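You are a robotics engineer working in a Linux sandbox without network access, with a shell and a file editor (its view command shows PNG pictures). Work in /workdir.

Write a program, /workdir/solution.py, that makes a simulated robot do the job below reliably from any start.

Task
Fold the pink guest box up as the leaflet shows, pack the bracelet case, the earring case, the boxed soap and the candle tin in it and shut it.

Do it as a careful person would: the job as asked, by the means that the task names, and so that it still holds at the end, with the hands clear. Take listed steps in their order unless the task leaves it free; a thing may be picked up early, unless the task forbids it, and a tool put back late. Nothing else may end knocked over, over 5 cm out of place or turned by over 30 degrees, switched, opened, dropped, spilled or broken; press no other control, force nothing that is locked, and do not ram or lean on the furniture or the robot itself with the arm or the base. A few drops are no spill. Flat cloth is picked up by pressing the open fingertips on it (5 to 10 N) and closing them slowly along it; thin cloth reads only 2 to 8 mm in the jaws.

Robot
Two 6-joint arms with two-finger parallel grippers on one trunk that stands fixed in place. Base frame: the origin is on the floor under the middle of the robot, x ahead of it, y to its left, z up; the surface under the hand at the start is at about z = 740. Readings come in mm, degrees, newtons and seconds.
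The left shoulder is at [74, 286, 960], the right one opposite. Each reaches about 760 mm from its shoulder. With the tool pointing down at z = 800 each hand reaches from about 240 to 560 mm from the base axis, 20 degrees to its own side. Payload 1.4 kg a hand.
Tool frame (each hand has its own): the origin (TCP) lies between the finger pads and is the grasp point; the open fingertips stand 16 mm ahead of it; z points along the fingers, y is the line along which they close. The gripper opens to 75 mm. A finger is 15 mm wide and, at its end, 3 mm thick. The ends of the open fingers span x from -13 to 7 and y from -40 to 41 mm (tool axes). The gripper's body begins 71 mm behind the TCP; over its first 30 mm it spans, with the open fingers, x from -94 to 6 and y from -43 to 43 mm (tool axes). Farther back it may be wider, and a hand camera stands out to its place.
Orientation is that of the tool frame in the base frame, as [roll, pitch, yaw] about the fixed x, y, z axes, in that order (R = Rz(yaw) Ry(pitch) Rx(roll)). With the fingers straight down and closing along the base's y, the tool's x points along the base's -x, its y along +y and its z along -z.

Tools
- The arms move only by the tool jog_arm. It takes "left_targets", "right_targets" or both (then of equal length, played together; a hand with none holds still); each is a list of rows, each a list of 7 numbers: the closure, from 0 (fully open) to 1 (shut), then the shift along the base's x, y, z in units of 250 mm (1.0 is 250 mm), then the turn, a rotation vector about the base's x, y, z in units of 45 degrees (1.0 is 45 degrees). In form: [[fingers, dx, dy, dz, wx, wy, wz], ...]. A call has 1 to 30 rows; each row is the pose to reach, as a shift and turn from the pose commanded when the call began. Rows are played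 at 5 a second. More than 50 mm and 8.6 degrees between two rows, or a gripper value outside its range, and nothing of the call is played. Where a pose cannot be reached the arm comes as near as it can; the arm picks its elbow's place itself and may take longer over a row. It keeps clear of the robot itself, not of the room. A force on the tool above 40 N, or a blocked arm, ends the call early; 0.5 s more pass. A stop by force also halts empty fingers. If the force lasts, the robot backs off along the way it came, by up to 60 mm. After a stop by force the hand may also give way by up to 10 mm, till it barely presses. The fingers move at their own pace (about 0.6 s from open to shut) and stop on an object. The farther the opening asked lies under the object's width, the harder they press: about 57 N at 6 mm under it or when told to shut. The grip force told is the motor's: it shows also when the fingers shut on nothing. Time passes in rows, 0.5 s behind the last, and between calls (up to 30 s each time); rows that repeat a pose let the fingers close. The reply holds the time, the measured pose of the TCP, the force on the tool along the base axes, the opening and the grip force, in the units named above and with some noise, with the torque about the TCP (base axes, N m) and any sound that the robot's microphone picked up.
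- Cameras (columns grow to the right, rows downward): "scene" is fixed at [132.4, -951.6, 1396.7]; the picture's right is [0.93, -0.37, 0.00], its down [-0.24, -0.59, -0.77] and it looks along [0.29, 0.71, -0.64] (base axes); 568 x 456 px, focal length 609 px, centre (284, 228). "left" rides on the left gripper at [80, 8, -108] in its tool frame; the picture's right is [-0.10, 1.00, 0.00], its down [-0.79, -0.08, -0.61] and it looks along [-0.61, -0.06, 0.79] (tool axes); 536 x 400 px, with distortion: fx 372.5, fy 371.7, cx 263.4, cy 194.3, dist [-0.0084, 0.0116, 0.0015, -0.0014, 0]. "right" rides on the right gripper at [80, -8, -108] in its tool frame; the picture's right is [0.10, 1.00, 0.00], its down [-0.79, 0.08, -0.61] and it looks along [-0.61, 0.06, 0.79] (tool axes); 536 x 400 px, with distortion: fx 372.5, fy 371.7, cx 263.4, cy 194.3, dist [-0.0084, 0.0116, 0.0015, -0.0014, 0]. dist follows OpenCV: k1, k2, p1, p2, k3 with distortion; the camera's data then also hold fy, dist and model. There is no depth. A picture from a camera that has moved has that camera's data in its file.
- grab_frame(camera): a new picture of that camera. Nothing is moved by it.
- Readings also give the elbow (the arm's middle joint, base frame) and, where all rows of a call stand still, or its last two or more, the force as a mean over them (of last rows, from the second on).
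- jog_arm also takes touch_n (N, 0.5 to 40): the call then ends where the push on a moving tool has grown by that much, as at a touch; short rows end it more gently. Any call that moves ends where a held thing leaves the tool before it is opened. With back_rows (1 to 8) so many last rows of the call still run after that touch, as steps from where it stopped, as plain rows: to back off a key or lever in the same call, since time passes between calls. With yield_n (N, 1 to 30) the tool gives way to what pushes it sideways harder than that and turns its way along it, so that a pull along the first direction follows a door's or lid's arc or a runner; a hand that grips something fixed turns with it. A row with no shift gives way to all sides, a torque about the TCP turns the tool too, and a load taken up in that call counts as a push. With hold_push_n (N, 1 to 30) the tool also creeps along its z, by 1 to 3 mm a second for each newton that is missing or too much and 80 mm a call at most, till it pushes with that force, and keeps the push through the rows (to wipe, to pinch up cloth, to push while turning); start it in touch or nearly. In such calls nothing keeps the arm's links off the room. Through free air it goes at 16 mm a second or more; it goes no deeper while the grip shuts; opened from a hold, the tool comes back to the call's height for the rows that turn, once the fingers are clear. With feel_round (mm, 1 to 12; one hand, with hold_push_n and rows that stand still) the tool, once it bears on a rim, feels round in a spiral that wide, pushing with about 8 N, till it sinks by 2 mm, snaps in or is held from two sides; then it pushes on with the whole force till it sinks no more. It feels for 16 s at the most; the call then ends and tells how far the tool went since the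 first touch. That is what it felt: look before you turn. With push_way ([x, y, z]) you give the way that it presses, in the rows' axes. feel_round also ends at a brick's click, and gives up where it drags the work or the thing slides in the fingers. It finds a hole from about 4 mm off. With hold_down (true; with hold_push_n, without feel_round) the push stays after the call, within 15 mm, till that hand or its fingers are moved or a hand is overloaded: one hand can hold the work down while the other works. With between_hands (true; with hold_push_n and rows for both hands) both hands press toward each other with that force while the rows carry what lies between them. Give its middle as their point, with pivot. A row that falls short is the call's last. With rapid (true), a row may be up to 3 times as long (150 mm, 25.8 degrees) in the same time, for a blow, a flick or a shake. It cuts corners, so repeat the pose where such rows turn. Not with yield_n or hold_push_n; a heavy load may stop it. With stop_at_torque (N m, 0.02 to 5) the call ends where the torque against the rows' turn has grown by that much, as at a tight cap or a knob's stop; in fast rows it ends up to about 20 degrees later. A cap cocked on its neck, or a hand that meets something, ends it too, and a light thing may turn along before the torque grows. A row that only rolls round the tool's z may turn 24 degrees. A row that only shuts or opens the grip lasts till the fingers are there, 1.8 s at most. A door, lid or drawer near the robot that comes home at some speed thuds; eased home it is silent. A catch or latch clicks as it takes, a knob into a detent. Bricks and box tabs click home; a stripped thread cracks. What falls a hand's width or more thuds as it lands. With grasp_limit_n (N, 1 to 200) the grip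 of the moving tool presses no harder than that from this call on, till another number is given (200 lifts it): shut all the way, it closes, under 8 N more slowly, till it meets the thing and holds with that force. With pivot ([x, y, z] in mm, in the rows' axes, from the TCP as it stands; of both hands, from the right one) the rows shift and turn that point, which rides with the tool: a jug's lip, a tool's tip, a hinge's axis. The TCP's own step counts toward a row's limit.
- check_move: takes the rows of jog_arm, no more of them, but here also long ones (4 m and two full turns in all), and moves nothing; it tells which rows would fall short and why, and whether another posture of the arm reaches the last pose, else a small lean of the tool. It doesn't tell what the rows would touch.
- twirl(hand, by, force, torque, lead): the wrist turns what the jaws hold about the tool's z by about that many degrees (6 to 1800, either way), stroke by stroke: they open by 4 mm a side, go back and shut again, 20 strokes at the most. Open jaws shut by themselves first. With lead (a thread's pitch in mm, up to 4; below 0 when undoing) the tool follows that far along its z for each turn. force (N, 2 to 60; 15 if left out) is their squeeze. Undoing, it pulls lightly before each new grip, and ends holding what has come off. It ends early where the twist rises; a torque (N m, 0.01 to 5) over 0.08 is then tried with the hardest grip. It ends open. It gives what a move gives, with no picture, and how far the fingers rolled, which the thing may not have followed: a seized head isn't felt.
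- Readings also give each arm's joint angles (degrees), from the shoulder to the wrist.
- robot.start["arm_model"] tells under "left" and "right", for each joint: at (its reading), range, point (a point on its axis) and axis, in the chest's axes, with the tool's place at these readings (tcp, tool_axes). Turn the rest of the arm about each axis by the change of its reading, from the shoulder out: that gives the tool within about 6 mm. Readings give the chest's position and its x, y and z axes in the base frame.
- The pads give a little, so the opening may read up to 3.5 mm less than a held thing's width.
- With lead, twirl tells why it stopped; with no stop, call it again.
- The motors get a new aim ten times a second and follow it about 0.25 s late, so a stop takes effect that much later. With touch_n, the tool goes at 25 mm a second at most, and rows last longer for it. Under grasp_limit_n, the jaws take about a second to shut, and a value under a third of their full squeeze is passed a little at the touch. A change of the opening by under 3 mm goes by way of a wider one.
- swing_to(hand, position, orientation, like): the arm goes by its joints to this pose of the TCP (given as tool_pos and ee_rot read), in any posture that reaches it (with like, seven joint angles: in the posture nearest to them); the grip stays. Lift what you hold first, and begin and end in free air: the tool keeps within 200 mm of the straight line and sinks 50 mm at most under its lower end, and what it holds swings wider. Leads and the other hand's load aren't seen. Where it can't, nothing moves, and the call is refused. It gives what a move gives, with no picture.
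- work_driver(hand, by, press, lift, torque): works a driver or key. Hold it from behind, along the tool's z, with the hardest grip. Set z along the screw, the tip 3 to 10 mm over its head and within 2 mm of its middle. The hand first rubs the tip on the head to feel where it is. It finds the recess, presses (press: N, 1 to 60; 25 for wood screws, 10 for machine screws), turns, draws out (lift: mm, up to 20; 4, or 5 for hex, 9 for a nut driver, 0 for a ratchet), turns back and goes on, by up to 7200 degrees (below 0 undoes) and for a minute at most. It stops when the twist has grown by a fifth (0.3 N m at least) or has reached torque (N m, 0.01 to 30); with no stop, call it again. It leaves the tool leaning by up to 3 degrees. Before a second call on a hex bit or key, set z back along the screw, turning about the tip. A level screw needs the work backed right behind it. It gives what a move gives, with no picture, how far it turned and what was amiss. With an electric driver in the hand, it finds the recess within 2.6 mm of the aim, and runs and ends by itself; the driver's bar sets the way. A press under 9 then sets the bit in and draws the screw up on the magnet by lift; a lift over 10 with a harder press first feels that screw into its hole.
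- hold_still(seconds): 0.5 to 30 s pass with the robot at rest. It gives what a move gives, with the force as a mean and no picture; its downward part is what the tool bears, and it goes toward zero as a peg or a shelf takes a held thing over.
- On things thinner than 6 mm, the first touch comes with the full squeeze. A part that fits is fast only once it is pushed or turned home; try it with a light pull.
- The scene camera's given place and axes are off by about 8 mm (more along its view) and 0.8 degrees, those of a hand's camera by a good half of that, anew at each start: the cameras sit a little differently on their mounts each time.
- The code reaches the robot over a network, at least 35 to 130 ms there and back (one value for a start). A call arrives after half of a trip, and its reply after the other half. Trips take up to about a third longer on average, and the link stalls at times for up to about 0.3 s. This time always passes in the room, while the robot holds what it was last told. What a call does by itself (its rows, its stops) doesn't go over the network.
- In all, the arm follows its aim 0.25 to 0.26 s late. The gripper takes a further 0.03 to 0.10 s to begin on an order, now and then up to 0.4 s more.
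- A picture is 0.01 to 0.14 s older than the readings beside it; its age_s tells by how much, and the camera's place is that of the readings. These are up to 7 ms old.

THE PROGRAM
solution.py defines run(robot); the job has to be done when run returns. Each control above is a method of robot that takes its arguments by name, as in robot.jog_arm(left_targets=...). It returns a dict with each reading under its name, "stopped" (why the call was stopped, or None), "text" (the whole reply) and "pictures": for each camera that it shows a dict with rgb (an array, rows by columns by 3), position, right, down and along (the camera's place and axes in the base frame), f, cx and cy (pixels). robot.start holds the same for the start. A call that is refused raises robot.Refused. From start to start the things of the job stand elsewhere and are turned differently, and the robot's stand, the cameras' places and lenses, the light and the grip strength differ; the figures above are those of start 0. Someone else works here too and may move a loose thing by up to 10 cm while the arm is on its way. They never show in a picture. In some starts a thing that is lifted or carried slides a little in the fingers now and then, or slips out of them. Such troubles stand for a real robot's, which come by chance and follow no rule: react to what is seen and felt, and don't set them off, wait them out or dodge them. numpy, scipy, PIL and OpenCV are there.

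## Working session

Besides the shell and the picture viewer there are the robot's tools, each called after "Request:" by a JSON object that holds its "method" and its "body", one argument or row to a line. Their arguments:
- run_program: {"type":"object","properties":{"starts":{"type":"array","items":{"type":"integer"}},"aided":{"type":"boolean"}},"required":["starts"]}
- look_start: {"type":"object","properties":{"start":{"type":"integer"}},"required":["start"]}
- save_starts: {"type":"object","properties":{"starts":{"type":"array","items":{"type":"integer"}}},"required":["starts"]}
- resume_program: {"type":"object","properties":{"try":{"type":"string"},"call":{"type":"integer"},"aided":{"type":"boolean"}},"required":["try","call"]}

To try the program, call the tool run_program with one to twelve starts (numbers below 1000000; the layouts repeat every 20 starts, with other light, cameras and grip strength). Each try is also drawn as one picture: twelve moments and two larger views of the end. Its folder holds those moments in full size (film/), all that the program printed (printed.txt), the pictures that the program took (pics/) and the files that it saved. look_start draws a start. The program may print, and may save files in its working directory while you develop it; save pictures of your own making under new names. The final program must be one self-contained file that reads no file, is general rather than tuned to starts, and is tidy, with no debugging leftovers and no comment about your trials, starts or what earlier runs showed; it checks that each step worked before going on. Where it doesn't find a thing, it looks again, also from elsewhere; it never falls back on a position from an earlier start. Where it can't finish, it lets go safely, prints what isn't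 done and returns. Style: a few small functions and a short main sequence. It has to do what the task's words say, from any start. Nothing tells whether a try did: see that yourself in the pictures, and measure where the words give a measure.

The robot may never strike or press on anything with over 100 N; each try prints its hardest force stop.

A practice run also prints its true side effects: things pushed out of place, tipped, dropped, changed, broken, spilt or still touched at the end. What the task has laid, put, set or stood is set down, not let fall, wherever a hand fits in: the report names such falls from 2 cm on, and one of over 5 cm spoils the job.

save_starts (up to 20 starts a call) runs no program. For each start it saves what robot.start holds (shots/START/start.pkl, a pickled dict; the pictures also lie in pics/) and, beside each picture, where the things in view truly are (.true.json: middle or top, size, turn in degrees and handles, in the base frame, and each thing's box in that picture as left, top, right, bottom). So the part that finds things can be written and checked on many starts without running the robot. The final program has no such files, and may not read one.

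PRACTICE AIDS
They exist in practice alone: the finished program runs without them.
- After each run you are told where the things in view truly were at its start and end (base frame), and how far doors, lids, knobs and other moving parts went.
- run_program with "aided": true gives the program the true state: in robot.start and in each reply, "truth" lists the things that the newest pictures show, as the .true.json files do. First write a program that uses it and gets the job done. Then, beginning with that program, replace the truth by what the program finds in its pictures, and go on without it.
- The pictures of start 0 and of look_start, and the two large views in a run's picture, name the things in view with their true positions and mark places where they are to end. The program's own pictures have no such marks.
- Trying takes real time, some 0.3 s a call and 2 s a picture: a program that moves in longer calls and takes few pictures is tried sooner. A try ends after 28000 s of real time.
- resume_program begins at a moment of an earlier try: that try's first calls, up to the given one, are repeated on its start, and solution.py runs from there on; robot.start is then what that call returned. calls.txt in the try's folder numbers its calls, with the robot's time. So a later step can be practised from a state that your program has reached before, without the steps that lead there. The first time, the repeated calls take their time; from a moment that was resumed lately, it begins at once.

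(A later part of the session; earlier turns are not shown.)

```bash
cd /workdir; cat p/b_arm.py
```

```text
# ---------------------------------------------------------------- the arms

LOWEST, HIGHEST = vec(-148, -88, 2, -88, 2, -118), vec(173, 118, 175, 88, 178, 118)
STIFFNESS = vec(1.35, 1.35, 1.35, .2, .2, .2)  # N m per degree
LASH = vec(.155, .03, .03, .07, .04, .04)  # how far a joint trails its reading
TIP = vec(0, 0, 15.5)
OPEN = 75.
BOARD = 752.  # about how high the blank lies
# Errors of an arm's readings: base shift and turn, joint offsets, camera shift and turn, sag per N m.
USUAL_ERRORS = np.r_[np.zeros(18), 0, .03, .03, .4, .65, 0]
ERROR_SPREAD = vec(25, 25, 8, 1.2, 1.2, 4, .5, 2, 2, 3, 3, 3, 5, 5, 5, .45, .45, .45, .001, .05, .1, .3, .2, .001)
# Balls that cover an arm: link, centre, radius, and 1 for a pair on the fingers, 2 for a fixed pair.
BALLS = [(6, 5, 4, 13, 1, 1), (6, -5, 17, -13, 1, 1), (6, 2, 21, -45, 6, 1), (6, -24, 14, -34, 1, 1),
         (6, -69, 15, -47, 4, 1), (6, -23, 21, -67, 3, 1), (6, 1, 32, -76, 4, 2), (6, -83, 35, -83, 5, 2),
         (6, -40, 37, -86, 5, 2), (6, -42, 0, -135, 24, 0), (6, -45, 0, -152, 30, 0), (6, 90, 0, -118, 8, 0),
         (6, 35, 0, -111, 8, 0), (4, -60, 0, 0, 35, 0), (4, 0, 0, -5, 32, 0), (3, 8, 0, 8, 43, 0),
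         (2, 0, 0, 0, 45, 0)] + [(2, -60, 0, z, 34, 0) for z in (50, 100, 150, 200)]
BALLS = np.array([(link, x, y * s, z, r, s * (pair == 1)) for link, x, y, z, r, pair in BALLS
                  for s in ((1, -1) if pair else (1,))], float)
RADII = BALLS[:, 4]
TRUNK = np.array(list(product(np.linspace(-60, 163, 8), range(-420, 421, 30), (784, 864))))
BASKET = np.array(list(product((180, 205, 240), range(-740, -390, 12), (68,))))  # beyond the right end of the board

# What a hand is to do: the place midway between its fingertips, its orientation and opening, the force
# that it exerts and where along the closing line, and in how many rows it gets there (0: by the distance).
Aim = namedtuple('Aim', 'p R width force lever rows', defaults=(OPEN, NONE, 0., 0))


class Arm:
    """Kinematics of one arm, with the errors of its readings as calibrated."""

    def __init__(self, name):
        self.name, self.sign = name, 1. if name == 'right' else -1.
        s = self.sign
        self.axes = np.array([Z * s, Y, Y, Y, X * s, Z * s])
        self.pivots = np.array([[60, 0, 960], [80, 0, 960], [80, 0, 1224], [20, 0, 1469], [20, 0, 1543],
                                [20, 0, 1578], [64, 0, 1709.3]]) - Y * 300 * s
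        self.mount = vec(80, -8 * s, -108), turn(-Z * 5.57 * s) @ turn(-Y * 37.58) @ turn(Z * 90)
        self.base = np.eye(3), BOARD * Z
        self.errors = USUAL_ERRORS
        self.travel = np.zeros(6)
        self.q = self.aim = self.card = None

    def links(self, q):
        """Orientation and origin of each link, the tool last, in the base frame."""
        R, t, Rs, ts = np.eye(3), NONE, [], []
        for axis, pivot, angle in zip(self.axes, self.pivots, q - vec(0, 0, 0, 0, 90, 0)):
            ts.append(R @ pivot + t)
            R = R @ turn(axis * angle)
            t = ts[-1] - R @ pivot
            Rs.append(R)
        return np.array(Rs + [R]), np.array(ts + [R @ self.pivots[6] + t])

    def pose(self, q):
        Rs, ts = self.links(q)
        return ts[6], Rs[6]

    def angles(self, p, R):
        """Joint angles for a pose of the TCP in the base frame, and the reach that is left."""
        x, y, z = p - R @ vec(44, 0, 166.3) - self.pivots[0]
        M = turn(-Z * atan2(y, x)) @ R
        pitch = atan2(M[0, 2], M[2, 2]) % 360
        r, z = np.hypot(x, y) - 20 - 74 * sin(pitch), z - 74 * cos(pitch)
        elbow = np.degrees(np.arccos(np.clip((r * r + z * z - 264 ** 2 - 252.24 ** 2) / (2 * 264 * 252.24), -1, 1)))
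        shoulder = atan2(r, z) - atan2(252.24 * sin(elbow), 264 + 252.24 * cos(elbow))
        q = vec(self.sign * atan2(y, x), shoulder, elbow + 13.76, pitch - shoulder - elbow - 13.76,
                90 - self.sign * np.degrees(np.arcsin(np.clip(M[1, 2], -1, 1))), self.sign * atan2(M[1, 0], M[1, 1]))
        return q, 512 - np.hypot(r, z)

    def torques(self, q, loads):
        """Joint torques of forces, given as (last joint that bears it, place, force)."""
        Rs, ts = self.links(q)
        axes, torques = np.einsum('kij,kj->ki', Rs[:6], self.axes), np.zeros(6)
        for last, place, force in loads(Rs, ts):
            torques[:last + 1] += (np.cross(force, axes) * (place - ts[:6])).sum(1)[:last + 1] / 1000
        return torques

    def weight(self, q):
        return self.torques(q, lambda Rs, ts: [
            (1, (ts[1] + ts[2]) / 2, -12.75 * Z), (2, (ts[2] + ts[3]) / 2, -9.81 * Z), (3, ts[3], -3.92 * Z),
            (4, ts[4], -3.92 * Z), (5, ts[6] + Rs[6] @ vec(-44, 0, -100), -7.85 * Z)])

    def to_world(self, errors=None):
        e = self.errors if errors is None else errors
        R = turn(e[3:6]) @ self.base[0].T
        return R, e[:3] - R @ self.base[1]

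    def tool(self, q, travel=0., errors=None, weight=None):
        """Where the tool truly is in the world at these readings."""
        e = self.errors if errors is None else errors
        p, R = self.pose(q + e[6:12] + e[18:] * (self.weight(q) if weight is None else weight) - LASH * travel)
        B, t = self.to_world(e)
        return B @ p + t, B @ R

    def camera(self, q, travel, errors=None, weight=None):
        e = self.errors if errors is None else errors
        p, R = self.tool(q, travel, e, weight)
        return p + R @ (self.mount[0] + e[12:15]), R @ turn(e[15:18]) @ self.mount[1]

    def solve(self, aim):
        """True joint angles at an aim, those to command for it, and the room left to the arm's limits."""
        B, t = self.to_world()
        true, reach = self.angles(B.T @ (aim.p - aim.R @ TIP - t), B.T @ aim.R)
        q = true - self.errors[6:12]
        q = q - self.errors[18:] * self.weight(q)
        if aim.force.any():
            point = TIP + Y * aim.lever
            q = q + self.torques(true, lambda Rs, ts: [(5, ts[6] + Rs[6] @ point, B.T @ aim.force)]) / STIFFNESS
        return true, q, min(3 * reach, 3 * min((q - LOWEST).min(), (HIGHEST - q).min(), q[2] - 22))

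    def balls(self, q, width):
        Rs, ts = self.links(q)
        link = BALLS[:, 0].astype(int)
        return np.einsum('kij,kj->ki', Rs[link], BALLS[:, 1:4] + BALLS[:, 5:] * Y * width / 2) + ts[link]

    def room(self, pairs):
        """How far the balls of the arm, as it lies and as commanded, are from the robot, the leaflet and the table."""
        B, t = self.to_world()
        trunk = np.hypot(np.maximum(pairs[..., 0] - 155, 0), np.maximum(abs(pairs[..., 2] - 823) - 39, 0))
        shoulder = np.hypot(pairs[..., 0] - 70, pairs[..., 1] + 300 * self.sign)
        x, y, z = np.moveaxis(pairs[..., 0, :, :] @ B.T + t, -1, 0)
        leaflet = np.maximum((235 - x) * cos(20) + z * sin(20), y - 170)
        return min((trunk - RADII).min() - 12, (shoulder - RADII)[..., BALLS[:, 0] == 6].min() - 85,
                   (leaflet - RADII).min() - 8, (z - RADII)[..., BALLS[:, 5] == 0].min() - 8)

    def survey(self, aims, things=None):
        """The room that the arm has by itself through these aims, and its balls as it lies and as commanded."""
        room, balls = 99., []
        for aim in aims:
            true, q, slack = self.solve(aim)
            if slack < 0:
                return slack - 100, None
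            pair = np.array([self.balls(true, aim.width), self.balls(q, aim.width)])
            room = min(room, slack + 5, self.room(pair))
            if things is not None:
                room = min(room, hand_gap(aim, things) + 5)
            balls.append(pair)
        return room, np.array(balls)


def hand_gap(aim, points):
    """Least distance from the fingers, the gripper's body and the camera to some points."""
    x, y, z = ((points - aim.p) @ aim.R + TIP).T
    up, out = 15.5 - z, abs(y) - aim.width / 2
    finger = np.max([-up, x - 7, (-x - 6 - .93 * up) * .73, -out, out - np.maximum(2 + .16 * up, .37 * up - 1.2),
                     up - 87], 0)
    body = np.max([z + 71, -z - 230, x - 6, -94 - x, abs(y) - 45], 0)
    camera = np.max([z + 88, -z - 145, x - 105, -x, abs(y) - 32], 0)
    return min(finger.min(), body.min(), camera.min())


def arm_gap(a, b):
    """Least distance between two arms, each given by its balls at several aims."""
    gaps = np.linalg.norm(a[:, None, :, :, None] - b[None, :, :, None], axis=-1) - RADII[:, None] - RADII
    return gaps.min() - 14


def between(a, b, t):
    return Aim(a.p + (b.p - a.p) * t, turn(turn_of(b.R @ a.R.T) * t) @ a.R, a.width + (b.width - a.width) * t,
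               a.force + (b.force - a.force) * t, a.lever + (b.lever - a.lever) * t)


def raised(aim, height):
    return aim._replace(p=vec(*aim.p[:2], max(aim.p[2], height)), force=NONE, rows=0)


class Robot:
    """Moves the two arms by aims in the world frame."""

    def __init__(self, link):
        self.link, self.reading = link, link.start
        self.left, self.right = Arm('left'), Arm('right')
        self.box = Box()
        self.items = things_to_pack()
        self.clicks, self.holder, self.dice = 0, None, np.random.default_rng(1)
        self.in_work = []  # the creases that a mishap would leave in doubt
        for arm in (self.left, self.right):
            self.settle(arm)

    def other(self, arm):
        return self.left if arm is self.right else self.right

    def nearer(self, place):
        """The arm on whose side a place lies."""
        return self.left if place[1] > self.box.at[1] - 30 else self.right

    def width(self, arm):
        return self.reading[arm.name + '_width']

    def joints(self, arm):
        R = Rotation.from_euler('xyz', self.reading[arm.name + '_ee_rot'], degrees=True).as_matrix()
        return arm.angles(vec(*self.reading[arm.name + '_tool_pos']), R)[0]

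    def now(self, arm):
        p, R = arm.tool(self.joints(arm), arm.travel)
        return Aim(p + R @ TIP, R, min(OPEN, self.width(arm)))

    def settle(self, arm):
        """Takes the measured pose as the commanded one."""
        arm.q, arm.aim = self.joints(arm), self.now(arm)

    def heed(self, reading):
        """Takes a reply in, and raises HeldUp if the robot was stopped."""
        self.reading = reading
        self.clicks += reading['text'].count('click')
        if reading['stopped']:
            for arm in (self.left, self.right):
                self.settle(arm)
            raise HeldUp(reading['stopped'])

    def play(self, arm, rows, **options):
        """Plays rows of (joint angles, opening), cut to the length that the robot takes."""
        steps, q, longest = [], arm.q, 2.8 if options.get('rapid') else 1
        for goal, width in rows:
            for n in count(1):
                way = [q + (goal - q) * k / n for k in range(n + 1)]
                poses = [arm.pose(q) for q in way]
                if all(max(norm(p1 - p0) / 44, norm(turn_of(R1 @ R0.T)) / 8.1) < longest
                       for (p0, R0), (p1, R1) in zip(poses, poses[1:])):
                    break
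            steps += [(q, width) for q in way[1:]]
            q = goal
        for first in range(0, len(steps), 30):
            (p0, R0), targets = arm.pose(arm.q), []
            for q, width in steps[first:first + 30]:
                p, R = arm.pose(q)
                targets.append([float(np.clip(1 - width / OPEN, 0, 1)), *((p - p0) / 250).tolist(),
                                *(turn_of(R @ R0.T) / 45).tolist()])
                arm.travel, arm.q = np.clip(arm.travel + (q - arm.q) / .4, -1, 1), q
            self.heed(self.link.jog_arm(**{arm.name + '_targets': targets}, **options))
            short = re.search(r'out of reach\D*(\d+)', self.reading['text'])
            if short:
                arm.q, arm.aim = steps[:first + int(short[1])][-1][0], self.now(arm)
                raise HeldUp(f'the {arm.name} arm fell short')

    def trace(self, arm, start, aims, pace=14):
        """Rows along straight lines through the aims."""
        rows, least = [], min(-8, arm.solve(start)[2] - 5)
        for aim in aims:
            n = aim.rows or int(max(norm(aim.p - start.p) / pace, norm(turn_of(aim.R @ start.R.T)) / 7.5,
                                    norm(aim.force - start.force) / 6) + 1)
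            for k in range(1, n + 1):
                step = between(start, aim, k / n)
                _, q, slack = arm.solve(step)
                if slack < least:
                    raise NoRoom(f'the {arm.name} arm does not reach')
                rows.append((q, step.width))
            start = aim
        return rows

    def move(self, arm, *aims, pace=14, **options):
        rows = self.trace(arm, arm.aim, aims, pace)
        arm.aim = aims[-1]._replace(rows=0)
        self.play(arm, rows, **options)

    def shut(self, arm, force, *aims):
        """Shuts the jaws with a limited force, moving through the aims or else at rest."""
        rows = self.trace(arm, arm.aim, aims or [arm.aim._replace(rows=3)])
        arm.aim = (aims[-1] if aims else arm.aim)._replace(width=0., rows=0)
        self.play(arm, [(q, 0.) for q, _ in rows], grasp_limit_n=force)
        for _ in range(5):
            if self.reading[arm.name + '_finger_force'] < .6 * min(force, 40):
                note('   closing', round(self.width(arm)), self.reading[arm.name + '_finger_force'])
                self.wait(.5)

    def swing(self, arm, aim):
        """Goes to an aim in free air by an absolute command, so that the commanded pose is known exactly."""
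        q = arm.solve(aim)[1]
        p, R = arm.pose(q)
        try:
            self.heed(self.link.swing_to(hand=arm.name, position=p.tolist(), like=np.insert(q, 2, 0).tolist(),
                                         orientation=Rotation.from_matrix(R).as_euler('xyz', degrees=True).tolist()))
        except self.link.Refused:
            raise HeldUp(f'the {arm.name} arm could not swing') from None
        arm.q, arm.aim = q, aim._replace(width=arm.aim.width, rows=0)

    def home_in(self, arm):
        """Shifts the command until the hand stands at its aim; gives the shift."""
        aim, shift = arm.aim, NONE
        for _ in range(3):
            miss = (aim.p - self.now(arm).p) * (1, 1, 0)
            if norm(miss) < 1.2:
                break
            shift = shift + miss
            self.move(arm, aim._replace(p=aim.p + shift, rows=2))
        note('   home', shift, aim.p - self.now(arm).p)
        return shift

    def wait(self, seconds):
        self.heed(self.link.hold_still(seconds=seconds))

    def free(self):
        """Lets go of the box, lifts both hands clear and makes their commanded poses known again."""
        for arm in sorted((self.left, self.right), key=lambda arm: norm(arm.aim.force)):
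            width = 0. if arm is self.holder else min(OPEN, self.width(arm) + 14)
            for _ in range(3):
                loose = arm.aim._replace(width=width, force=NONE, rows=4)
                with suppress(Failed):
                    self.move(arm, loose, self.highest(arm, loose, self.clearance(loose.p, loose.p)))
                    self.swing(arm, arm.aim)
                    break
                with suppress(Failed):
                    self.swing(arm, self.now(arm)._replace(p=self.now(arm).p + vec(10, 0, 10)))

    def lying(self, arm):
        """The balls of an arm as it stands."""
        return np.array([[arm.balls(arm.solve(arm.aim)[0], arm.aim.width), arm.balls(arm.q, arm.aim.width)]])

    def gap(self, arm, aim):
        """How far an arm would be from the other one at an aim."""
        return arm_gap(np.array([[arm.balls(arm.solve(aim)[1], aim.width)]]), self.lying(self.other(arm)))

    def in_world(self, arm):
        """The balls of an arm in the world."""
        B, t = arm.to_world()
        return self.lying(arm)[0, 0] @ B.T + t

    def fly(self, arm, aim, over=None):
        """Up, across by the joints and down to the aim; round the other arm if that is in the way."""
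        if arm.solve(aim)[2] < -8:
            raise NoRoom(f'the {arm.name} arm does not reach')
        over = self.clearance(arm.aim.p, aim.p) if over is None else over
        start, end = self.highest(arm, arm.aim, over), self.highest(arm, aim, over)
        if start.p[2] > arm.aim.p[2] + 25 and self.gap(arm, start) < min(22, self.gap(arm, raised(arm.aim, 0)) - 3):
            note('   aside', arm.name, start.p)
            start = self.highest(arm, arm.aim._replace(p=arm.aim.p - Y * 40 * arm.sign), over)
        best = None
        for ahead, aside in ((0, 0), (40, 0), (0, 60), (40, 60), (0, 120), (80, 0)):
            detour = [a._replace(p=a.p + vec(ahead, -aside * arm.sign, 0)) for a in (start, end) if ahead or aside]
            _, qs, slacks = zip(*map(arm.solve, [start, *detour, end]))
            way = np.array([[arm.balls(a + (b - a) * t, max(aim.width, arm.aim.width))] * 2
                            for a, b in zip(qs, qs[1:]) for t in np.linspace(0, 1, 9)])
            room = min(arm_gap(way, self.lying(self.other(arm))), arm.room(way), *slacks[1:-1])
            if best is None or room > best[0] + 3:
                best = room, qs
            if room > 0:
                break
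        loose = [arm.aim._replace(force=NONE)] if arm.aim.force.any() else []
        rows = self.trace(arm, arm.aim, loose + [start], 28) if start.p[2] > arm.aim.p[2] + 1 or loose else []
        rows += [(q, aim.width) for q in best[1][1:]]
        if end.p[2] > aim.p[2] + 1:
            rows += rows[-1:] + self.trace(arm, end, [aim._replace(rows=0)], 22)
        arm.aim = aim._replace(rows=0)
        try:
            self.play(arm, rows)
        except HeldUp:
            if self.reading['stopped']:
                raise
            self.swing(arm, end)
            self.move(arm, aim._replace(rows=0))

    def clearance(self, a, b):
        """The height at which a hand passes over all that lies between two places."""
        points = self.things()
        near = np.linalg.norm(points[:, None, :2] - np.linspace(a, b, 9)[:, :2], axis=2).min(1) < 110
        return points[near, 2].max(initial=30) + 36

    @staticmethod
    def highest(arm, aim, height):
        """The aim raised to a height, or as near to it as the arm reaches."""
        while arm.solve(raised(aim, height))[2] < 0 and height > aim.p[2]:
            height -= 8
        return raised(aim, height)

    def in_base(self, arm):
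        """Where the box is for an arm."""
        handy = vec(380, -60 * arm.sign, 800)
        return handy + (self.box.at - arm.tool(arm.angles(handy, down())[0])[0]) @ arm.to_world()[0]

    def rest(self, arm, aside=250):
        """The aim at which a hand waits beside the box."""
        (B, t), (x, y, _) = arm.to_world(), self.in_base(arm)
        place = B @ vec(np.clip(x - 60, 290, 380), y - aside * arm.sign, 0) + t
        return Aim(vec(*place[:2], max(130, self.things()[:, 2].max() + 35)), B @ down(), arm.aim.width)

    def park(self, arm):
        rests = [self.rest(arm, aside) for aside in (250, 330, 420)]
        rest = next((rest for rest in rests if self.gap(arm, rest) > 20 and arm.solve(rest)[2] > 0), rests[0])
        if norm(rest.p - arm.aim.p) > 30 or norm(turn_of(rest.R @ arm.aim.R.T)) > 10:
            self.fly(arm, rest)

    def park_both(self, first):
        for arm in (first, self.other(first)):
            self.park(arm)

    def things(self, box=True, but=None):
        """Points that a hand has to keep off."""
        rims = self.box.rims()
        return np.vstack([BASKET, rims[(rims[:, 2] > 22) & box]] + [item.rim() for item in self.items if item is not but])

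    def choose(self, plans, things=None, holds=None, least=-8, enough=18):
        """Of plans, given as (arm, aims), the one that leaves most room; with holds, also the other hand's aim.

        Without holds, the other hand steps aside if it has to."""
        best, others, near = (-np.inf, None, None, None), {}, self.things()
        for rank, (arm, aims) in enumerate(plans):
            if best[0] > enough - .01 * rank:
                break
            other = self.other(arm)
            samples = aims[::len(aims) // 9 + 1] + [aims[-1], max(aims, key=lambda aim: norm(aim.force))] * (len(aims) > 8)
            room, balls = arm.survey(samples, things)
            if arm not in others and room > -50:
                ways = holds(other) if holds else [self.rest(other, d) for d in (250, 330, 420) if not other.aim.force.any()]
                others[arm] = [(99., self.lying(other), None)] * (not holds) + [(*other.survey([a], near), a) for a in ways]
            for place, (own, other_balls, hold) in enumerate(others.get(arm, ())):
                cost = .01 * (rank + place) + 3 * (place > 0 and not holds)
                if min(room, own, enough) - cost > max(best[0], -50):
                    score = min(room, own, arm_gap(balls, other_balls), enough) - cost
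                    if score > best[0]:
                        best = score, arm, aims, hold
        room, arm, aims, hold = best
        roomy(arm, room, enough)
        if room < least:
            raise NoRoom('the hands have no room')
        if hold and not holds:
            self.fly(self.other(arm), hold)
        return arm, aims, hold
```

```bash
cd /workdir; cat w/dev.py w/driver_full.py; cat w/tl.py; ls runs | tail -30
```

```text
"""development harness: the parts in p/, with logging against the truth"""
import time,os,sys,pickle,glob,traceback
sys.path.insert(0,'/workdir/w')
for f in sorted(glob.glob(os.environ.get('PDIR','/workdir/p')+'/*.py')): exec(compile(open(f).read(),f,'exec'))
np.set_printoptions(precision=1,suppress=True,linewidth=200)
LOG=open('log.txt','a') if 'runs' in os.getcwd() else sys.stdout
def note(*a): print(*a,file=LOG,flush=True)
NAMES={'right side':'near side','left side':'far side','right front ear':'near front ear','left front ear':'far front ear','right back ear':'near back ear','left back ear':'far back ear','front wall':'front','wall top':'ridge','inner wall':'inner','back wall':'back','lid':'lid','right lid wing':'near wing','left lid wing':'far wing','lid flap':'flap'}
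AB={'near side':'Sn','far side':'Sf','near front ear':'Efn','far front ear':'Eff','near back ear':'Ebn','far back ear':'Ebf','front':'F','ridge':'T','inner':'I','back':'B','lid':'L','near wing':'Wn','far wing':'Wf','flap':'P'}
MEM={}; CALLS=[0]; TAG=['']; DRY='/tmp' in os.getcwd(); BOT=[None]; SHOWN={}
class Spy:
    def __init__(s,r): s.r=r; s.start=r.start; s.Refused=r.Refused; s.fresh=set(); s.take(r.start)
    def take(s,o):
        if o.get('truth'): MEM.update({t['name']:t for t in o['truth']}); s.fresh={t['name'] for t in o['truth']}
        extra=[l for l in o.get('text','').split('\n') if l and not l.startswith(('stops so far','t:','left_','right_','chest','left joints','right joints'))]
        if extra and o is not s.start and not o.get('pictures'): note('   !',CALLS[0],extra)
        return o
    def __getattr__(s,k):
        def f(**kw):
            CALLS[0]+=1; return s.take(getattr(s.r,k)(**kw))
        return f
def box_truth(M,base,fresh=None):
    B,c=base; t=M['pink guest box']; at=B.T@(vec(*t['centre'])-c); yaw=(t['yaw']-atan2(B[1,0],B[0,0]))%360-180
    return at,yaw,t['tilt'],{v:M['pink guest box '+k]['now'] for k,v in NAMES.items() if 'pink guest box '+k in (M if fresh is None else fresh)}
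def item_truth(M,base,name):
    B,c=base; t=M[name]; return B.T@(vec(*t['centre'])-c),turn(Z*(t['yaw']-atan2(B[1,0],B[0,0]))),t['tilt']
def true_box(robot): return box_truth(MEM,robot.true_base,robot.link.fresh)
def tell(robot,tag='',arm=None):
    if DRY: return
    s=''
    if arm: n=robot.now(arm); s=f"| {arm.name[0]} {n.p.round(0)} off {(n.p-arm.aim.p).round(0)} w {n.width:.0f} g {robot.reading[arm.name+'_finger_force']:.0f} f {vec(*robot.reading[arm.name+'_ft_force']).round(0)}"
    if 'pink guest box' not in MEM or not hasattr(robot,'true_base'): return note(CALLS[0],tag,s)
    at,yaw,tilt,b=true_box(robot)
    new={k:v for k,v in b.items() if abs(v-SHOWN.get(k,0))>FINE[0]}; SHOWN.update(new)
    note(CALLS[0],tag,at[:2].round(0),f'{yaw:.0f}',tilt or '',' '.join(f'{AB[k]}={v:.0f}' for k,v in new.items()),s)
def spotted(it,at,R,how,*scores):
    r=BOT[0]; s=''
    if it.name in MEM and hasattr(r,'true_base'):
        a,T,tilt=item_truth(MEM,r.true_base,it.name); s=f"err {at-a} {(heading(R)-heading(T)+it.period/2)%it.period-it.period/2:.0f} tilt {np.degrees(np.arccos(R[2,2])):.0f}/{tilt}"+' (old)'*(it.name not in r.link.fresh)
    note('   ',how,it.name[:8],at.round(0),*(f'{v:.2f}' for v in scores),s)
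def seen(robot,box,names,share,known):
    s=' '.join(f'{AB[n]}={box.bend[n]:.0f}' for n in names); head=f'{CALLS[0]} see {box.at[:2].round(0)} {box.yaw:.1f} q{share:.2f}'
    if 'pink guest box' in MEM:
        at,yaw,tilt,b=box_truth(MEM,robot.true_base)
        if b.get('ridge',0)<60: b['inner']=b.get('inner',0)+b.get('ridge',0)
        s=f'err {(box.at-at)[:2]} {box.yaw-yaw:.1f} '+' '.join(f'{AB[n]}={box.bend[n]:.0f}/{b.get(n,np.nan):.0f}' for n in names)
    note(head,s,'own',' '.join(f'{t[1]:.2f}/{t[2]:.2f}' for t in TRIED)); TRIED.clear()
TRIED=[]
def tried(box,names,share,own): TRIED.append((box.state(names),share,own))
def roomy(arm,room,enough):
    if room<min(enough,12)-3.5: note('room',arm and arm.name,round(room,2))
def snap(robot,cam='scene'):
    if not DRY and SNAP: robot.link.grab_frame(camera=cam)
SNAP=False; FINE=[1.5]
def keep(robot,tag='end'):
    note('KEPT',tag,CALLS[0],robot.reading['t'],'cpu',round(time.process_time()))
    if not DRY: pickle.dump((CALLS[0],dict(MEM),robot.box.__dict__,[i.__dict__ for i in robot.items],getattr(robot,'true_base',None),[{**a.__dict__,'aim':a.aim and tuple(a.aim)} for a in (robot.left,robot.right)]),open(f'state_{tag}.pkl','wb'))
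def restore(link,run,tag):
    link=Spy(link)
    if 'left_tool_pos' not in link.start: link.start=link.hold_still(seconds=.5)
    robot=BOT[0]=Robot(link)
    n,m,b,items,robot.true_base,arms=pickle.load(open(glob.glob(f'/workdir/runs/{run}*/state_{tag}.pkl')[0],'rb')); CALLS[0]=n; robot.box.__dict__.update(b)
    for k,v in m.items(): MEM.setdefault(k,v)
    for a,d in zip((robot.left,robot.right),arms): a.__dict__.update(d); a.aim=Aim(*a.aim)
    for a,d in zip(robot.items,items): a.at,a.R=d['at'],d['R']
    return robot
def record(robot,arm,view):
    if DRY: return
    e=dict(call=CALLS[0],arm=arm.name,tag=TAG[0],p=view.p,R=view.R,q=view.q,travel=arm.travel,free=np.packbits(view.free>0),pic={k:v for k,v in view.picture.items() if k!='rgb'},png=cv2.imencode('.png',view.picture['rgb'])[1],
      truth={k:MEM[k] for k in MEM},fresh=set(robot.link.fresh),true_base=getattr(robot,'true_base',None),box=(robot.box.at.copy(),robot.box.yaw,dict(robot.box.bend)),items=[(i.at,i.R) for i in robot.items],card=arm.card,hand=tuple(robot.now(arm)))
    pickle.dump(e,open('views.pkl','ab'))
def load(run):
    out=[]; f=open(glob.glob(f'/workdir/runs/{run}/views.pkl')[0],'rb')
    while True:
        try: out.append(pickle.load(f))
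        except EOFError: return out
def view_of(e):
    v=View({**e['pic'],'rgb':cv2.imdecode(e['png'],1)},e['p'],e['R']); v.free=np.unpackbits(e['free'])[:v.free.size].reshape(v.free.shape).astype(np.float32); v.card=e.get('card'); return v
def set_true_base(r):
    if not MEM: return
    c=vec(*MEM['pink guest box']['centre']); c[2]=752; a=[]
    for n,y in [('lid',-144.7),('lid flap',-318),('front wall',91.6),('inner wall',151.3),('wall top',144.6)]:
        if 'pink guest box '+n in MEM: a.append((y,MEM['pink guest box '+n]['pivot'][0]-c[0]))
    a=np.array(a); yaw=np.degrees(-(a[:,0]@a[:,1])/(a[:,0]@a[:,0])); r.true_base=turn(Z*yaw),c; note('TRUE base',c,round(yaw,1))
def go(r,first=0,last=99):
    for what,step in STEPS[first:last]:
        trouble=attempt(r,step)
        if trouble:
            note('FAILED',what,repr(trouble),[f.name for f in traceback.extract_tb(trouble.__traceback__)]); tell(r,'end'); keep(r,'failed')
            with suppress(Failed): r.free()
            return False
    note('DONE'); return True
def begin(link):
    BOT[0]=Robot(Spy(link)); return BOT[0]
import sys; sys.path.insert(0,'/workdir/w')
import dev
def run(link): dev.go(dev.begin(link))
"""timeline of bends in the views: tl.py RUN AB..."""
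import sys,os; os.chdir('/tmp/x'); sys.path.insert(0,'/workdir/w')
from dev import *
for run in sys.argv[1].split(','):
  for ab in sys.argv[2:]:
    key='pink guest box '+next(k for k,v in NAMES.items() if AB[v]==ab); last=None; s=''; prev=0
    for e in load(run):
        if key in e['fresh']:
            v=e['truth'][key]['now']
            if last is None or abs(v-last)>2.5: s+=f" ({prev}){e['call']}:{v:.0f}"; last=v
            prev=e['call']
    print(run[-3:],ab,s)
054_start132
055_start123
056_start127
057_start132
058_start141
058_start142
058_start143
058_start144
058_start147
058_start148
058_start151
058_start152
058_start153
058_start154
058_start155
058_start159
059_start147
060_start160
060_start161
060_start162
060_start163
060_start164
060_start165
060_start166
060_start167
060_start168
060_start169
060_start170
060_start171
061_start166
```

```bash
cd /workdir; for s in 163 164 171; do echo == $s; awk '/KEPT fold_sides/{p=1} p{print} /KEPT fold_front_ears/{exit}' runs/060_start$s/log.txt | cut -c1-170; done
```

```text
== 163
KEPT fold_sides 349 625.6 cpu 176
bring [374.1 -84.2] [-32.1   3.5   0. ] 3
356 see [46. 95.] -0.4 q0.66 err [-0.8  1.8] -0.4 Sf=86/87 Sn=90/92 own 0.66/0.92
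360 see [44. 95.] 0.0 q0.74 err [-2.8  1.8] 0.0 Sf=87/87 Sn=91/92 Ebf=-13/-13 Ebn=-38/-38 own 0.74/0.89
   press [ 0.8  2.6 -2.6]
   ear 35 103
364 at [47. 93.] 0  Sn=92 | r [146. -34.  38.] off [1. 0. 4.] w 44 g 0 f [-2. -0.  2.]
   closing 23 0.0
   closing 7 0.2
367 pinch [47. 93.] 0  Sf=90 | r [142. -34.  33.] off [ 1.  0. -1.] w 2 g 25 f [-0.  0. -0.]
368 top [47. 93.] 0  Ebf=158 | r [117.  47.  33.] off [ 2.  1. -1.] w 2 g 24 f [6. 2. 1.]
   ear 29 -64
372 at [47. 93.] 0  Sn=82 Sf=87 | r [-78. -25.  43.] off [-6.  1.  9.] w 44 g 0 f [-3. -2. 14.]
376 see [45. 95.] -0.2 q0.74 err [-1.9  1.9] -0.2 Sn=82/82 Ebn=-37/-38 own 0.74/0.77
   ear 29 -63
377 at [47. 93.] 0   | r [-71. -25.  35.] off [1. 2. 1.] w 44 g 0 f [ 1. -1.  3.]
   closing 28 0.4
   closing 13 0.1
380 pinch [47. 93.] 0  Sn=89 Ebn=26 | r [-21. -31.  33.] off [ 2. -1. -1.] w 2 g 19 f [-4. -4. -0.]
381 top [47. 93.] 0  Ebn=157 Ebf=91 | r [-23.  49.  33.] off [ 3.  3. -1.] w 2 g 20 f [ 4.  5. -2.]
KEPT fold_back_ears 386 730.6 cpu 197
389 edge [47. 95.] 0   | l [ 38. 267.  -3.] off [ 0.  4. -1.] w 63 g 12 f [-3.  1. 17.]
391 held [47. 93.] 0  T=7 | l [ 41. 247.   3.] off [  3. -17.   4.] w 17 g 0 f [-2.  1. 16.]
396 see [46. 94.] -0.4 q0.73 err [-0.7  1.1] -0.4 I=9/8 own 0.73/0.91
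399 edge [47. 94.] 0   | l [ 39. 265.  -3.] off [-1.  2. -2.] w 65 g 13 f [ 2. -0. 19.]
401 held [47. 94.] 0   | l [ 42. 243.   4.] off [  2. -20.   6.] w 22 g 0 f [-2.  0. 15.]
406 see [50. 95.] -0.3 q0.65 err [2.8 1.4] -0.3 I=10/9 own 0.65/0.70
409 edge [47. 96.] 0   | l [ 43. 267.  -3.] off [ 0.  3. -2.] w 65 g 12 f [-4.  2. 18.]
411 held [47. 97.] 0  Sf=73 | l [ 54. 243.   3.] off [ 12. -21.   4.] w 18 g 0 f [-0.  1. 14.]
416 see [51. 99.] -0.4 q0.74 err [4.7 3.4] -0.4 I=13/10 own 0.74/0.78
419 edge [46. 98.] 0  I=2 | l [ 44. 270.  -3.] off [-0.  3. -2.] w 63 g 11 f [-2.  2. 17.]
421 held [47. 94.] 0  T=34 I=16 | l [ 45. 260.  14.] off [ 1. -7. 16.] w 53 g 11 f [ 1. -1. 17.]
427 see [47. 95.] -0.3 q0.77 err [1.4 1.2] -0.3 I=16/15 own 0.77/0.92
431 see [49. 95.] -0.2 q0.84 err [3.1 0.8] -0.2 Sf=74/73 Sn=91/89 Eff=-12/-12 Efn=-37/-38 own 0.84/0.94
   press [-0.4 -5.2 -4.8]
   ear 34 -103
435 at [46. 94.] 0  Ebn=90 T=11 I=3 | l [149. 222.  38.] off [-1. -1.  4.] w 45 g 0 f [ 1. -2.  2.]
   closing 21 0.3
437 pinch [46. 94.] 0  Sf=88 | l [144. 223.  34.] off [-1. -1.  0.] w 3 g 12 f [-4.  2.  0.]
438 top [46. 94.] 0  Sf=90 Eff=151 | l [112. 144.  36.] off [-4. -1.  2.] w 2 g 20 f [ 8. -5. -0.]
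room left 3.31
room left 3.24
   press [ 0.2 -4.  -2.9]
   ear 28 63
446 at [46. 94.] 0  Sf=87 | l [-65. 216.  36.] off [ 2. -1.  2.] w 45 g 0 f [ 2. -1.  1.]
   closing 25 0.2
   closing 7 0.0
449 pinch [46. 94.] 0  Efn=26 Eff=86 | l [-20. 222.  33.] off [-1.  2. -1.] w 3 g 20 f [-3.  3. -0.]
   ! 450 ['left hand out of reach, approached as far as the arm can: row 16 (row 16: the arm would meet the other arm; short by 4.0 mm and 6.0 degrees)']
RETRY HeldUp('the left arm fell short') ['attempt', 'fold_front_ears', 'fold_ears', 'turn_ear', 'move', 'play']
450 retry [46. 94.] 0  Sn=91 Efn=136 
460 see [47. 95.] -0.2 q0.73 err [0.9 1.5] -0.2 Sn=83/82 Efn=69/69 own 0.73/0.56
463 edge [46. 96.] 0  Sn=82 Efn=69 | l [ 39. 265.  -3.] off [-1.  3. -2.] w 65 g 10 f [ 1. -1. 18.]
465 held [47. 92.] -1  Sf=78 Eff=103 T=14 | l [ 54. 239.   2.] off [ 15. -23.   3.] w 12 g 0 f [ 7. -6. 13.]
470 see [46. 94.] -0.4 q0.75 err [-0.2  1.6] 0.6 I=22/18 own 0.75/0.83
474 see [47. 93.] -0.4 q0.85 err [1.3 0.6] 0.6 Sf=81/78 Sn=82/82 Eff=87/86 Efn=69/69 own 0.85/0.86
   press [-0.6 -5.1 -4.6]
   ear 23 21
478 at [46. 92.] -1  Eff=86 | l [ -3. 195.  36.] off [ 0. -1.  2.] w 45 g 0 f [ 0. -0.  3.]
   closing 24 0.1
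   closing 9 0.1
481 pinch [46. 92.] -1 1 Sn=84 | l [ -2. 196.  35.] off [-2. -0.  1.] w 2 g 20 f [-2.  2.  1.]
482 top [46. 92.] -1  Sn=87 Efn=149 | l [-17. 142.  30.] off [ 2. -2. -4.] w 3 g 16 f [ 4. -9. -0.]
KEPT fold_front_ears 487 949.6 cpu 241
== 164
KEPT fold_sides 194 391.2 cpu 98
bring [375.  -87.1] [-33.1   5.3   0. ] 1
in the way earring case
    fit earring  [ -5. 291.   9.] 0.77 1.23 err [ 2.3  0.7 -1. ] 0 tilt 1/0
   home [0. 0. 0.] [-0.8 -0.6 -0.5]
198 at [97. 48.] -2  Sn=91 Ebn=-36 | l [ -5. 291.   5.] off [ 1. -0.  1.] w 75 g 0 f [ 3. -0. -1.]
199 shut [97. 48.] -2   | l [ -5. 291.   5.] off [1. 1. 0.] w 45 g 30 f [ 0. -0.  1.]
    fit earring  [123. 479.  60.] 0.69 0.72 err [ 3.4  1.  -0.8] 0 tilt 2/0
   seat [-1.  -0.3 -2.6]
   home [-1.5  1.7  0. ] [ 0.8  0.3 -0.7]
204 down [97. 48.] -2   | l [117. 481.  -3.] off [-1. -1. -1.] w 45 g 30 f [-0.  0.  3.]
    fit earring  [116. 480.   1.] 0.77 1.23 err [3.2 1.5 0.3] 0 tilt 1/0
214 see [68. 54.] -0.7 q0.91 err [-0.1  1.7] 0.0 Sf=92/90 Sn=90/91 own 0.91/0.93
219 see [66. 54.] -0.6 q0.87 err [-1.2  1.7] 0.1 Sf=92/90 Sn=92/91 Ebf=-38/-38 Ebn=-36/-36 own 0.87/0.91
   press [-0.3  2.  -2.3]
   ear 38 128
223 at [68. 52.] -1  Sf=90 Efn=-36 | r [183. -66.  38.] off [0. 2. 4.] w 45 g 0 f [2. 0. 2.]
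224 pinch [68. 52.] -1   | r [180. -67.  34.] off [1. 1. 0.] w 2 g 23 f [2. 0. 0.]
225 top [68. 52.] -1  Ebf=157 | r [138.   5.  35.] off [1. 1. 1.] w 2 g 24 f [ 8.  2. -1.]
   ear 29 -62
229 at [68. 52.] -1  Sn=82 | r [-56. -66.  45.] off [-6.  1. 11.] w 45 g 0 f [-6. -4. 17.]
233 see [70. 54.] -0.8 q0.87 err [2.4 1.6] -0.2 Sn=82/82 Ebn=-35/-35 own 0.87/0.95
   ear 29 -62
234 at [68. 52.] -1   | r [-46. -65.  36.] off [1. 1. 2.] w 45 g 0 f [ 0. -0.  1.]
   closing 18 0.0
236 pinch [68. 52.] -1  Sn=91 Ebn=28 | r [  1. -71.  35.] off [-0. -1.  1.] w 3 g 16 f [0. 1. 1.]
237 top [68. 52.] -1  Ebn=156 | r [-1.  7. 34.] off [1. 1. 0.] w 2 g 23 f [1. 1. 2.]
KEPT fold_back_ears 242 523.5 cpu 123
245 edge [68. 53.] -1   | l [ 64. 226.  -3.] off [-1.  3. -1.] w 62 g 14 f [ 4. -0. 18.]
247 held [68. 54.] -1  Sf=75 T=3 | l [ 73. 200.  -1.] off [  9. -23.   1.] w 0 g 0 f [ 2. -3. 13.]
252 see [71. 54.] -0.4 q0.60 err [3.7 0.1] 0.3 I=2/2 own 0.60/0.84 0.60/0.84 0.44/0.47
255 edge [68. 55.] -1   | l [ 65. 228.  -3.] off [ 0.  5. -1.] w 64 g 11 f [-4.  2. 18.]
257 held [68. 53.] -1  T=8 I=3 | l [ 66. 205.   4.] off [  1. -18.   5.] w 15 g 0 f [ 5. -7. 14.]
262 see [68. 53.] -0.5 q0.60 err [ 1.6 -0.1] 0.1 I=11/11 own 0.60/0.94 0.60/0.94 0.60/0.94
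265 edge [67. 54.] -1   | l [ 62. 225.  -3.] off [-0.  4. -1.] w 64 g 11 f [ 4. -1. 17.]
267 held [68. 50.] -1  T=32 I=21 | l [ 61. 217.  15.] off [-0. -4. 17.] w 52 g 13 f [ 2. -1. 17.]
273 see [66. 51.] -0.8 q0.62 err [-0.3  0.5] -0.1 I=19/17 own 0.62/0.97 0.62/0.97 0.29/0.34
277 see [67. 51.] -0.6 q0.89 err [-0.2  0.4] 0.1 Sf=77/75 Sn=90/91 Eff=-38/-39 Efn=-35/-35 own 0.89/0.87
   press [ 1.6 -4.8 -3.3]
   ear 37 -129
281 at [67. 50.] -1  Ebn=90 Ebf=90 T=10 I=7 | l [186. 172.  39.] off [1. 1. 5.] w 45 g 0 f [-7.  4.  1.]
282 pinch [67. 50.] -1  Sf=85 | l [185. 170.  37.] off [ 5. -1.  3.] w 3 g 20 f [ 3. -4.  2.]
283 top [67. 50.] -1  Sf=91 Eff=151 | l [134. 103.  38.] off [1. 2. 4.] w 2 g 16 f [ 3. -2.  2.]
   ear 28 60
287 at [67. 50.] -1  Sn=85 | l [-51. 174.  47.] off [-3. -0. 13.] w 45 g 0 f [-2.  4. 10.]
291 see [69. 50.] -0.4 q0.73 err [2.8 0.1] 0.2 Sn=82/83 Efn=9/-35 own 0.73/0.81
   ear 29 65
292 at [67. 50.] -1  Sn=83 | l [-13. 181.  36.] off [1. 0. 2.] w 45 g 0 f [1. 0. 1.]
   closing 25 0.1
   closing 8 0.1
   closing 0 0.1
   closing 0 0.1
   closing 0 0.0
298 pinch [67. 50.] -1  Eff=87 | l [  1. 176.  34.] off [-0. -1. -0.] w 0 g 0 f [-0.  0. -1.]
303 see [67. 53.] -0.6 q0.70 err [0.4 2.9] 0.1 Sn=84/83 Efn=-35/-35 own 0.70/0.81
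   ear 28 60
304 at [67. 50.] -1   | l [-45. 176.  36.] off [ 2. -1.  2.] w 45 g 0 f [1. 0. 3.]
   closing 4 2.3
306 pinch [67. 51.] -1  Sn=89 Efn=28 | l [  3. 180.  34.] off [1. 1. 0.] w 2 g 23 f [ 0. -1.  0.]
307 top [67. 51.] -1  Efn=150 | l [  4. 102.  34.] off [ 3. -3. -0.] w 2 g 23 f [-2.  3. -1.]
KEPT fold_front_ears 312 698.2 cpu 169
== 171
KEPT fold_sides 216 430.3 cpu 113
bring [380.3 -87.9] [-38.2   7.5   0. ] 3
223 see [59. 78.] -0.5 q0.84 err [-1.9  1.5] -0.4 Sf=85/84 Sn=91/91 own 0.84/0.93
227 see [59. 78.] -0.5 q0.83 err [-1.6  1.4] -0.4 Sf=85/84 Sn=91/91 Ebf=-8/-8 Ebn=-37/-37 own 0.83/0.82
   press [-0.1  1.7 -3.5]
   ear 34 97
231 at [60. 77.] -0  Sn=91 Efn=-37 | r [154. -51.  35.] off [-0.  1.  1.] w 45 g 0 f [-3.  1.  3.]
232 pinch [60. 77.] -0  Sf=89 | r [151. -51.  33.] off [ 1.  1. -1.] w 3 g 22 f [1. 1. 0.]
233 top [59. 77.] -0  Ebn=-37 Ebf=157 | r [129.  29.  33.] off [-1.  0. -1.] w 3 g 22 f [-5. -3.  0.]
   ear 29 -64
237 at [59. 77.] -0  Sn=82 Sf=84 | r [-64. -42.  46.] off [-5. -0. 12.] w 44 g 0 f [-4. -4. 18.]
241 see [60. 77.] -0.4 q0.88 err [0.8 0.2] -0.3 Sn=83/82 Ebn=-38/-38 own 0.88/0.86
   ear 29 -65
242 at [59. 77.] -0   | r [-56. -43.  34.] off [ 2.  0. -0.] w 45 g 0 f [-1. -0.  2.]
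   closing 14 0.3
244 pinch [59. 77.] -0  Sn=89 Ebn=26 | r [ -9. -49.  34.] off [ 1. -1.  0.] w 2 g 38 f [4. 1. 0.]
245 top [59. 77.] -0  Ebn=157 Ebf=90 | r [-10.  31.  34.] off [ 2.  2. -0.] w 2 g 21 f [ 4.  4. -0.]
KEPT fold_back_ears 250 526.5 cpu 134
in the way earring case
    fit earring  [116. 340.  10.] 0.78 1.23 err [-0.   0.5  0.3] 1 tilt 2/0
   home [0. 0. 0.] [-0.6  0.3 -0.5]
254 at [59. 77.] -0  Ebn=90 | l [117. 339.   8.] off [ 2. -1.  2.] w 72 g 0 f [-1.  0.  1.]
255 shut [59. 77.] -0   | l [115. 340.   6.] off [-0. -1.  0.] w 45 g 26 f [-1.  0.  1.]
    fit earring  [122. 358.  60.] 0.70 0.72 err [ 2.3  0.7 -1.2] 0 tilt 0/0
   seat [-2.4 -0.3 -2.1]
   home [2.7 1.2 0. ] [-1.8  0.7 -0.8]
262 down [59. 77.] -0   | l [119. 360.   5.] off [-1. -1. -3.] w 45 g 27 f [-1. -0.  3.]
    fit earring  [121. 361.   9.] 0.77 1.23 err [ 0.8  1.1 -0.6] 0 tilt 1/0
   closing 64 6.4
269 edge [60. 78.] -0   | l [ 52. 250.  -4.] off [-1.  4. -2.] w 63 g 12 f [ 1.  1. 17.]
271 held [60. 79.] -0  T=5 | l [ 56. 222.  -2.] off [  3. -24.  -1.] w 0 g 35 f [-1. -1. 11.]
276 see [60. 78.] -0.5 q0.74 err [ 0.6 -0.4] -0.4 I=6/4 own 0.74/0.89
279 edge [60. 80.] -0   | l [ 52. 250.  -4.] off [-1.  3. -3.] w 65 g 10 f [-1.  1. 16.]
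281 held [59. 76.] -0  T=28 I=16 | l [ 54. 242.  15.] off [ 0. -5. 16.] w 52 g 10 f [-2.  3. 15.]
287 see [61. 75.] -0.6 q0.81 err [ 1.2 -0.6] -0.5 I=12/11 own 0.81/0.87
290 edge [59. 77.] -0  T=8 I=3 | l [ 53. 246.  -4.] off [-2.  3. -2.] w 65 g 8 f [ 4. -1. 16.]
292 held [60. 73.] -1  T=34 I=17 | l [ 54. 238.  15.] off [-0. -5. 16.] w 52 g 11 f [ 1.  1. 15.]
298 see [60. 73.] -0.5 q0.68 err [0.5 0.5] 0.6 I=16/16 own 0.68/0.99
bring [346.7 -88.3] [-4.6  7.4  0. ] 0
305 see [55. 79.] -0.4 q0.92 err [-0.8 -0.5] -0.3 Sf=86/84 Sn=90/90 own 0.92/0.95
309 see [55. 79.] -0.2 q0.90 err [-0.1 -1.2] -0.1 Sf=86/84 Sn=90/90 Eff=-8/-7 Efn=-36/-37 own 0.90/0.90
   press [ 0.1 -4.3 -2. ]
   ear 33 -98
313 at [56. 80.] -0  T=11 I=4 | l [153. 207.  38.] off [ 0. -1.  4.] w 44 g 0 f [-0. -2.  1.]
   closing 3 2.6
315 pinch [56. 80.] -0  Sf=90 | l [149. 209.  32.] off [ 0.  1. -2.] w 2 g 21 f [-1. -0.  0.]
316 top [56. 80.] -0  Eff=150 | l [122. 130.  32.] off [-1.  0. -2.] w 2 g 21 f [ 3. -3. -0.]
room None -inf
room None -inf
RETRY NoRoom('the hands have no room') ['attempt', 'fold_front_ears', 'fold_ears', 'turn_ear', 'choose']
320 retry [56. 80.] -0  Sf=85 Eff=86 
329 see [56. 79.] -0.3 q0.93 err [ 0.4 -0.7] -0.2 Sn=90/90 Efn=-36/-37 own 0.93/0.97
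bring [342.6 -82.5] [42.3 70.8  0. ] 0
in the way earring case
    fit earring  [121. 361.   9.] 0.77 1.23 err [ 0.7  0.8 -0.5] -0 tilt 2/0
   home [0. 0. 0.] [ 0.1  1.  -1.8]
333 at [56. 80.] -0   | l [121. 360.   8.] off [ 1. -1.  3.] w 70 g 0 f [-0. -1.  2.]
334 shut [56. 80.] -0   | l [120. 360.   6.] off [-1. -1.  1.] w 45 g 28 f [-1. -0.  0.]
    fit earring  [124. 481.  63.] 0.68 0.70 err [ 2.4  2.3 -1.2] 1 tilt 2/0
   seat [-2.4 -0.2 -2.3]
   home [0. 0. 0.] [ 0.5  0.3 -3.6]
338 down [56. 80.] -0   | l [115. 479.  -3.] off [-3. -1. -2.] w 45 g 28 f [-1.  1.  3.]
    fit earring  [116. 479.   2.] 0.78 1.23 err [1.4 0.5 0.6] 0 tilt 1/0
348 see [ 95. 147.] -1.3 q0.72 err [-1.  -1.3] -0.2 Sf=86/85 Sn=91/91 own 0.72/0.70
352 edge [ 96. 149.] -1   | l [ 92. 318.  -3.] off [ 1.  5. -2.] w 65 g 8 f [ 4. -1. 14.]
354 held [ 97. 143.] -2  Sf=77 Eff=119 T=13 | l [102. 293.   3.] off [ 12. -21.   4.] w 14 g 0 f [ 1. -0. 16.]
359 see [ 95. 142.] -2.0 q0.87 err [-1.5  0.2] 0.1 I=20/17 own 0.87/0.98
363 see [ 98. 142.] -1.6 q0.80 err [ 1.2 -0.3] 0.5 Sf=79/77 Sn=91/91 Eff=86/86 Efn=-36/-37 own 0.80/0.81
   press [ 0.7 -3.5 -2.8]
   ear 29 69
367 at [ 97. 142.] -2   | l [-14. 267.  38.] off [ 1. -0.  4.] w 45 g 0 f [-1. -1.  1.]
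   closing 18 0.0
369 pinch [ 97. 142.] -2  Efn=19 | l [ 29. 272.  36.] off [0. 1. 2.] w 2 g 50 f [ 0. -1.  1.]
370 top [ 97. 142.] -2  Efn=149 Eff=86 | l [ 35. 196.  35.] off [3. 1. 1.] w 2 g 22 f [-1.  1.  0.]
KEPT fold_front_ears 375 782.8 cpu 184
```

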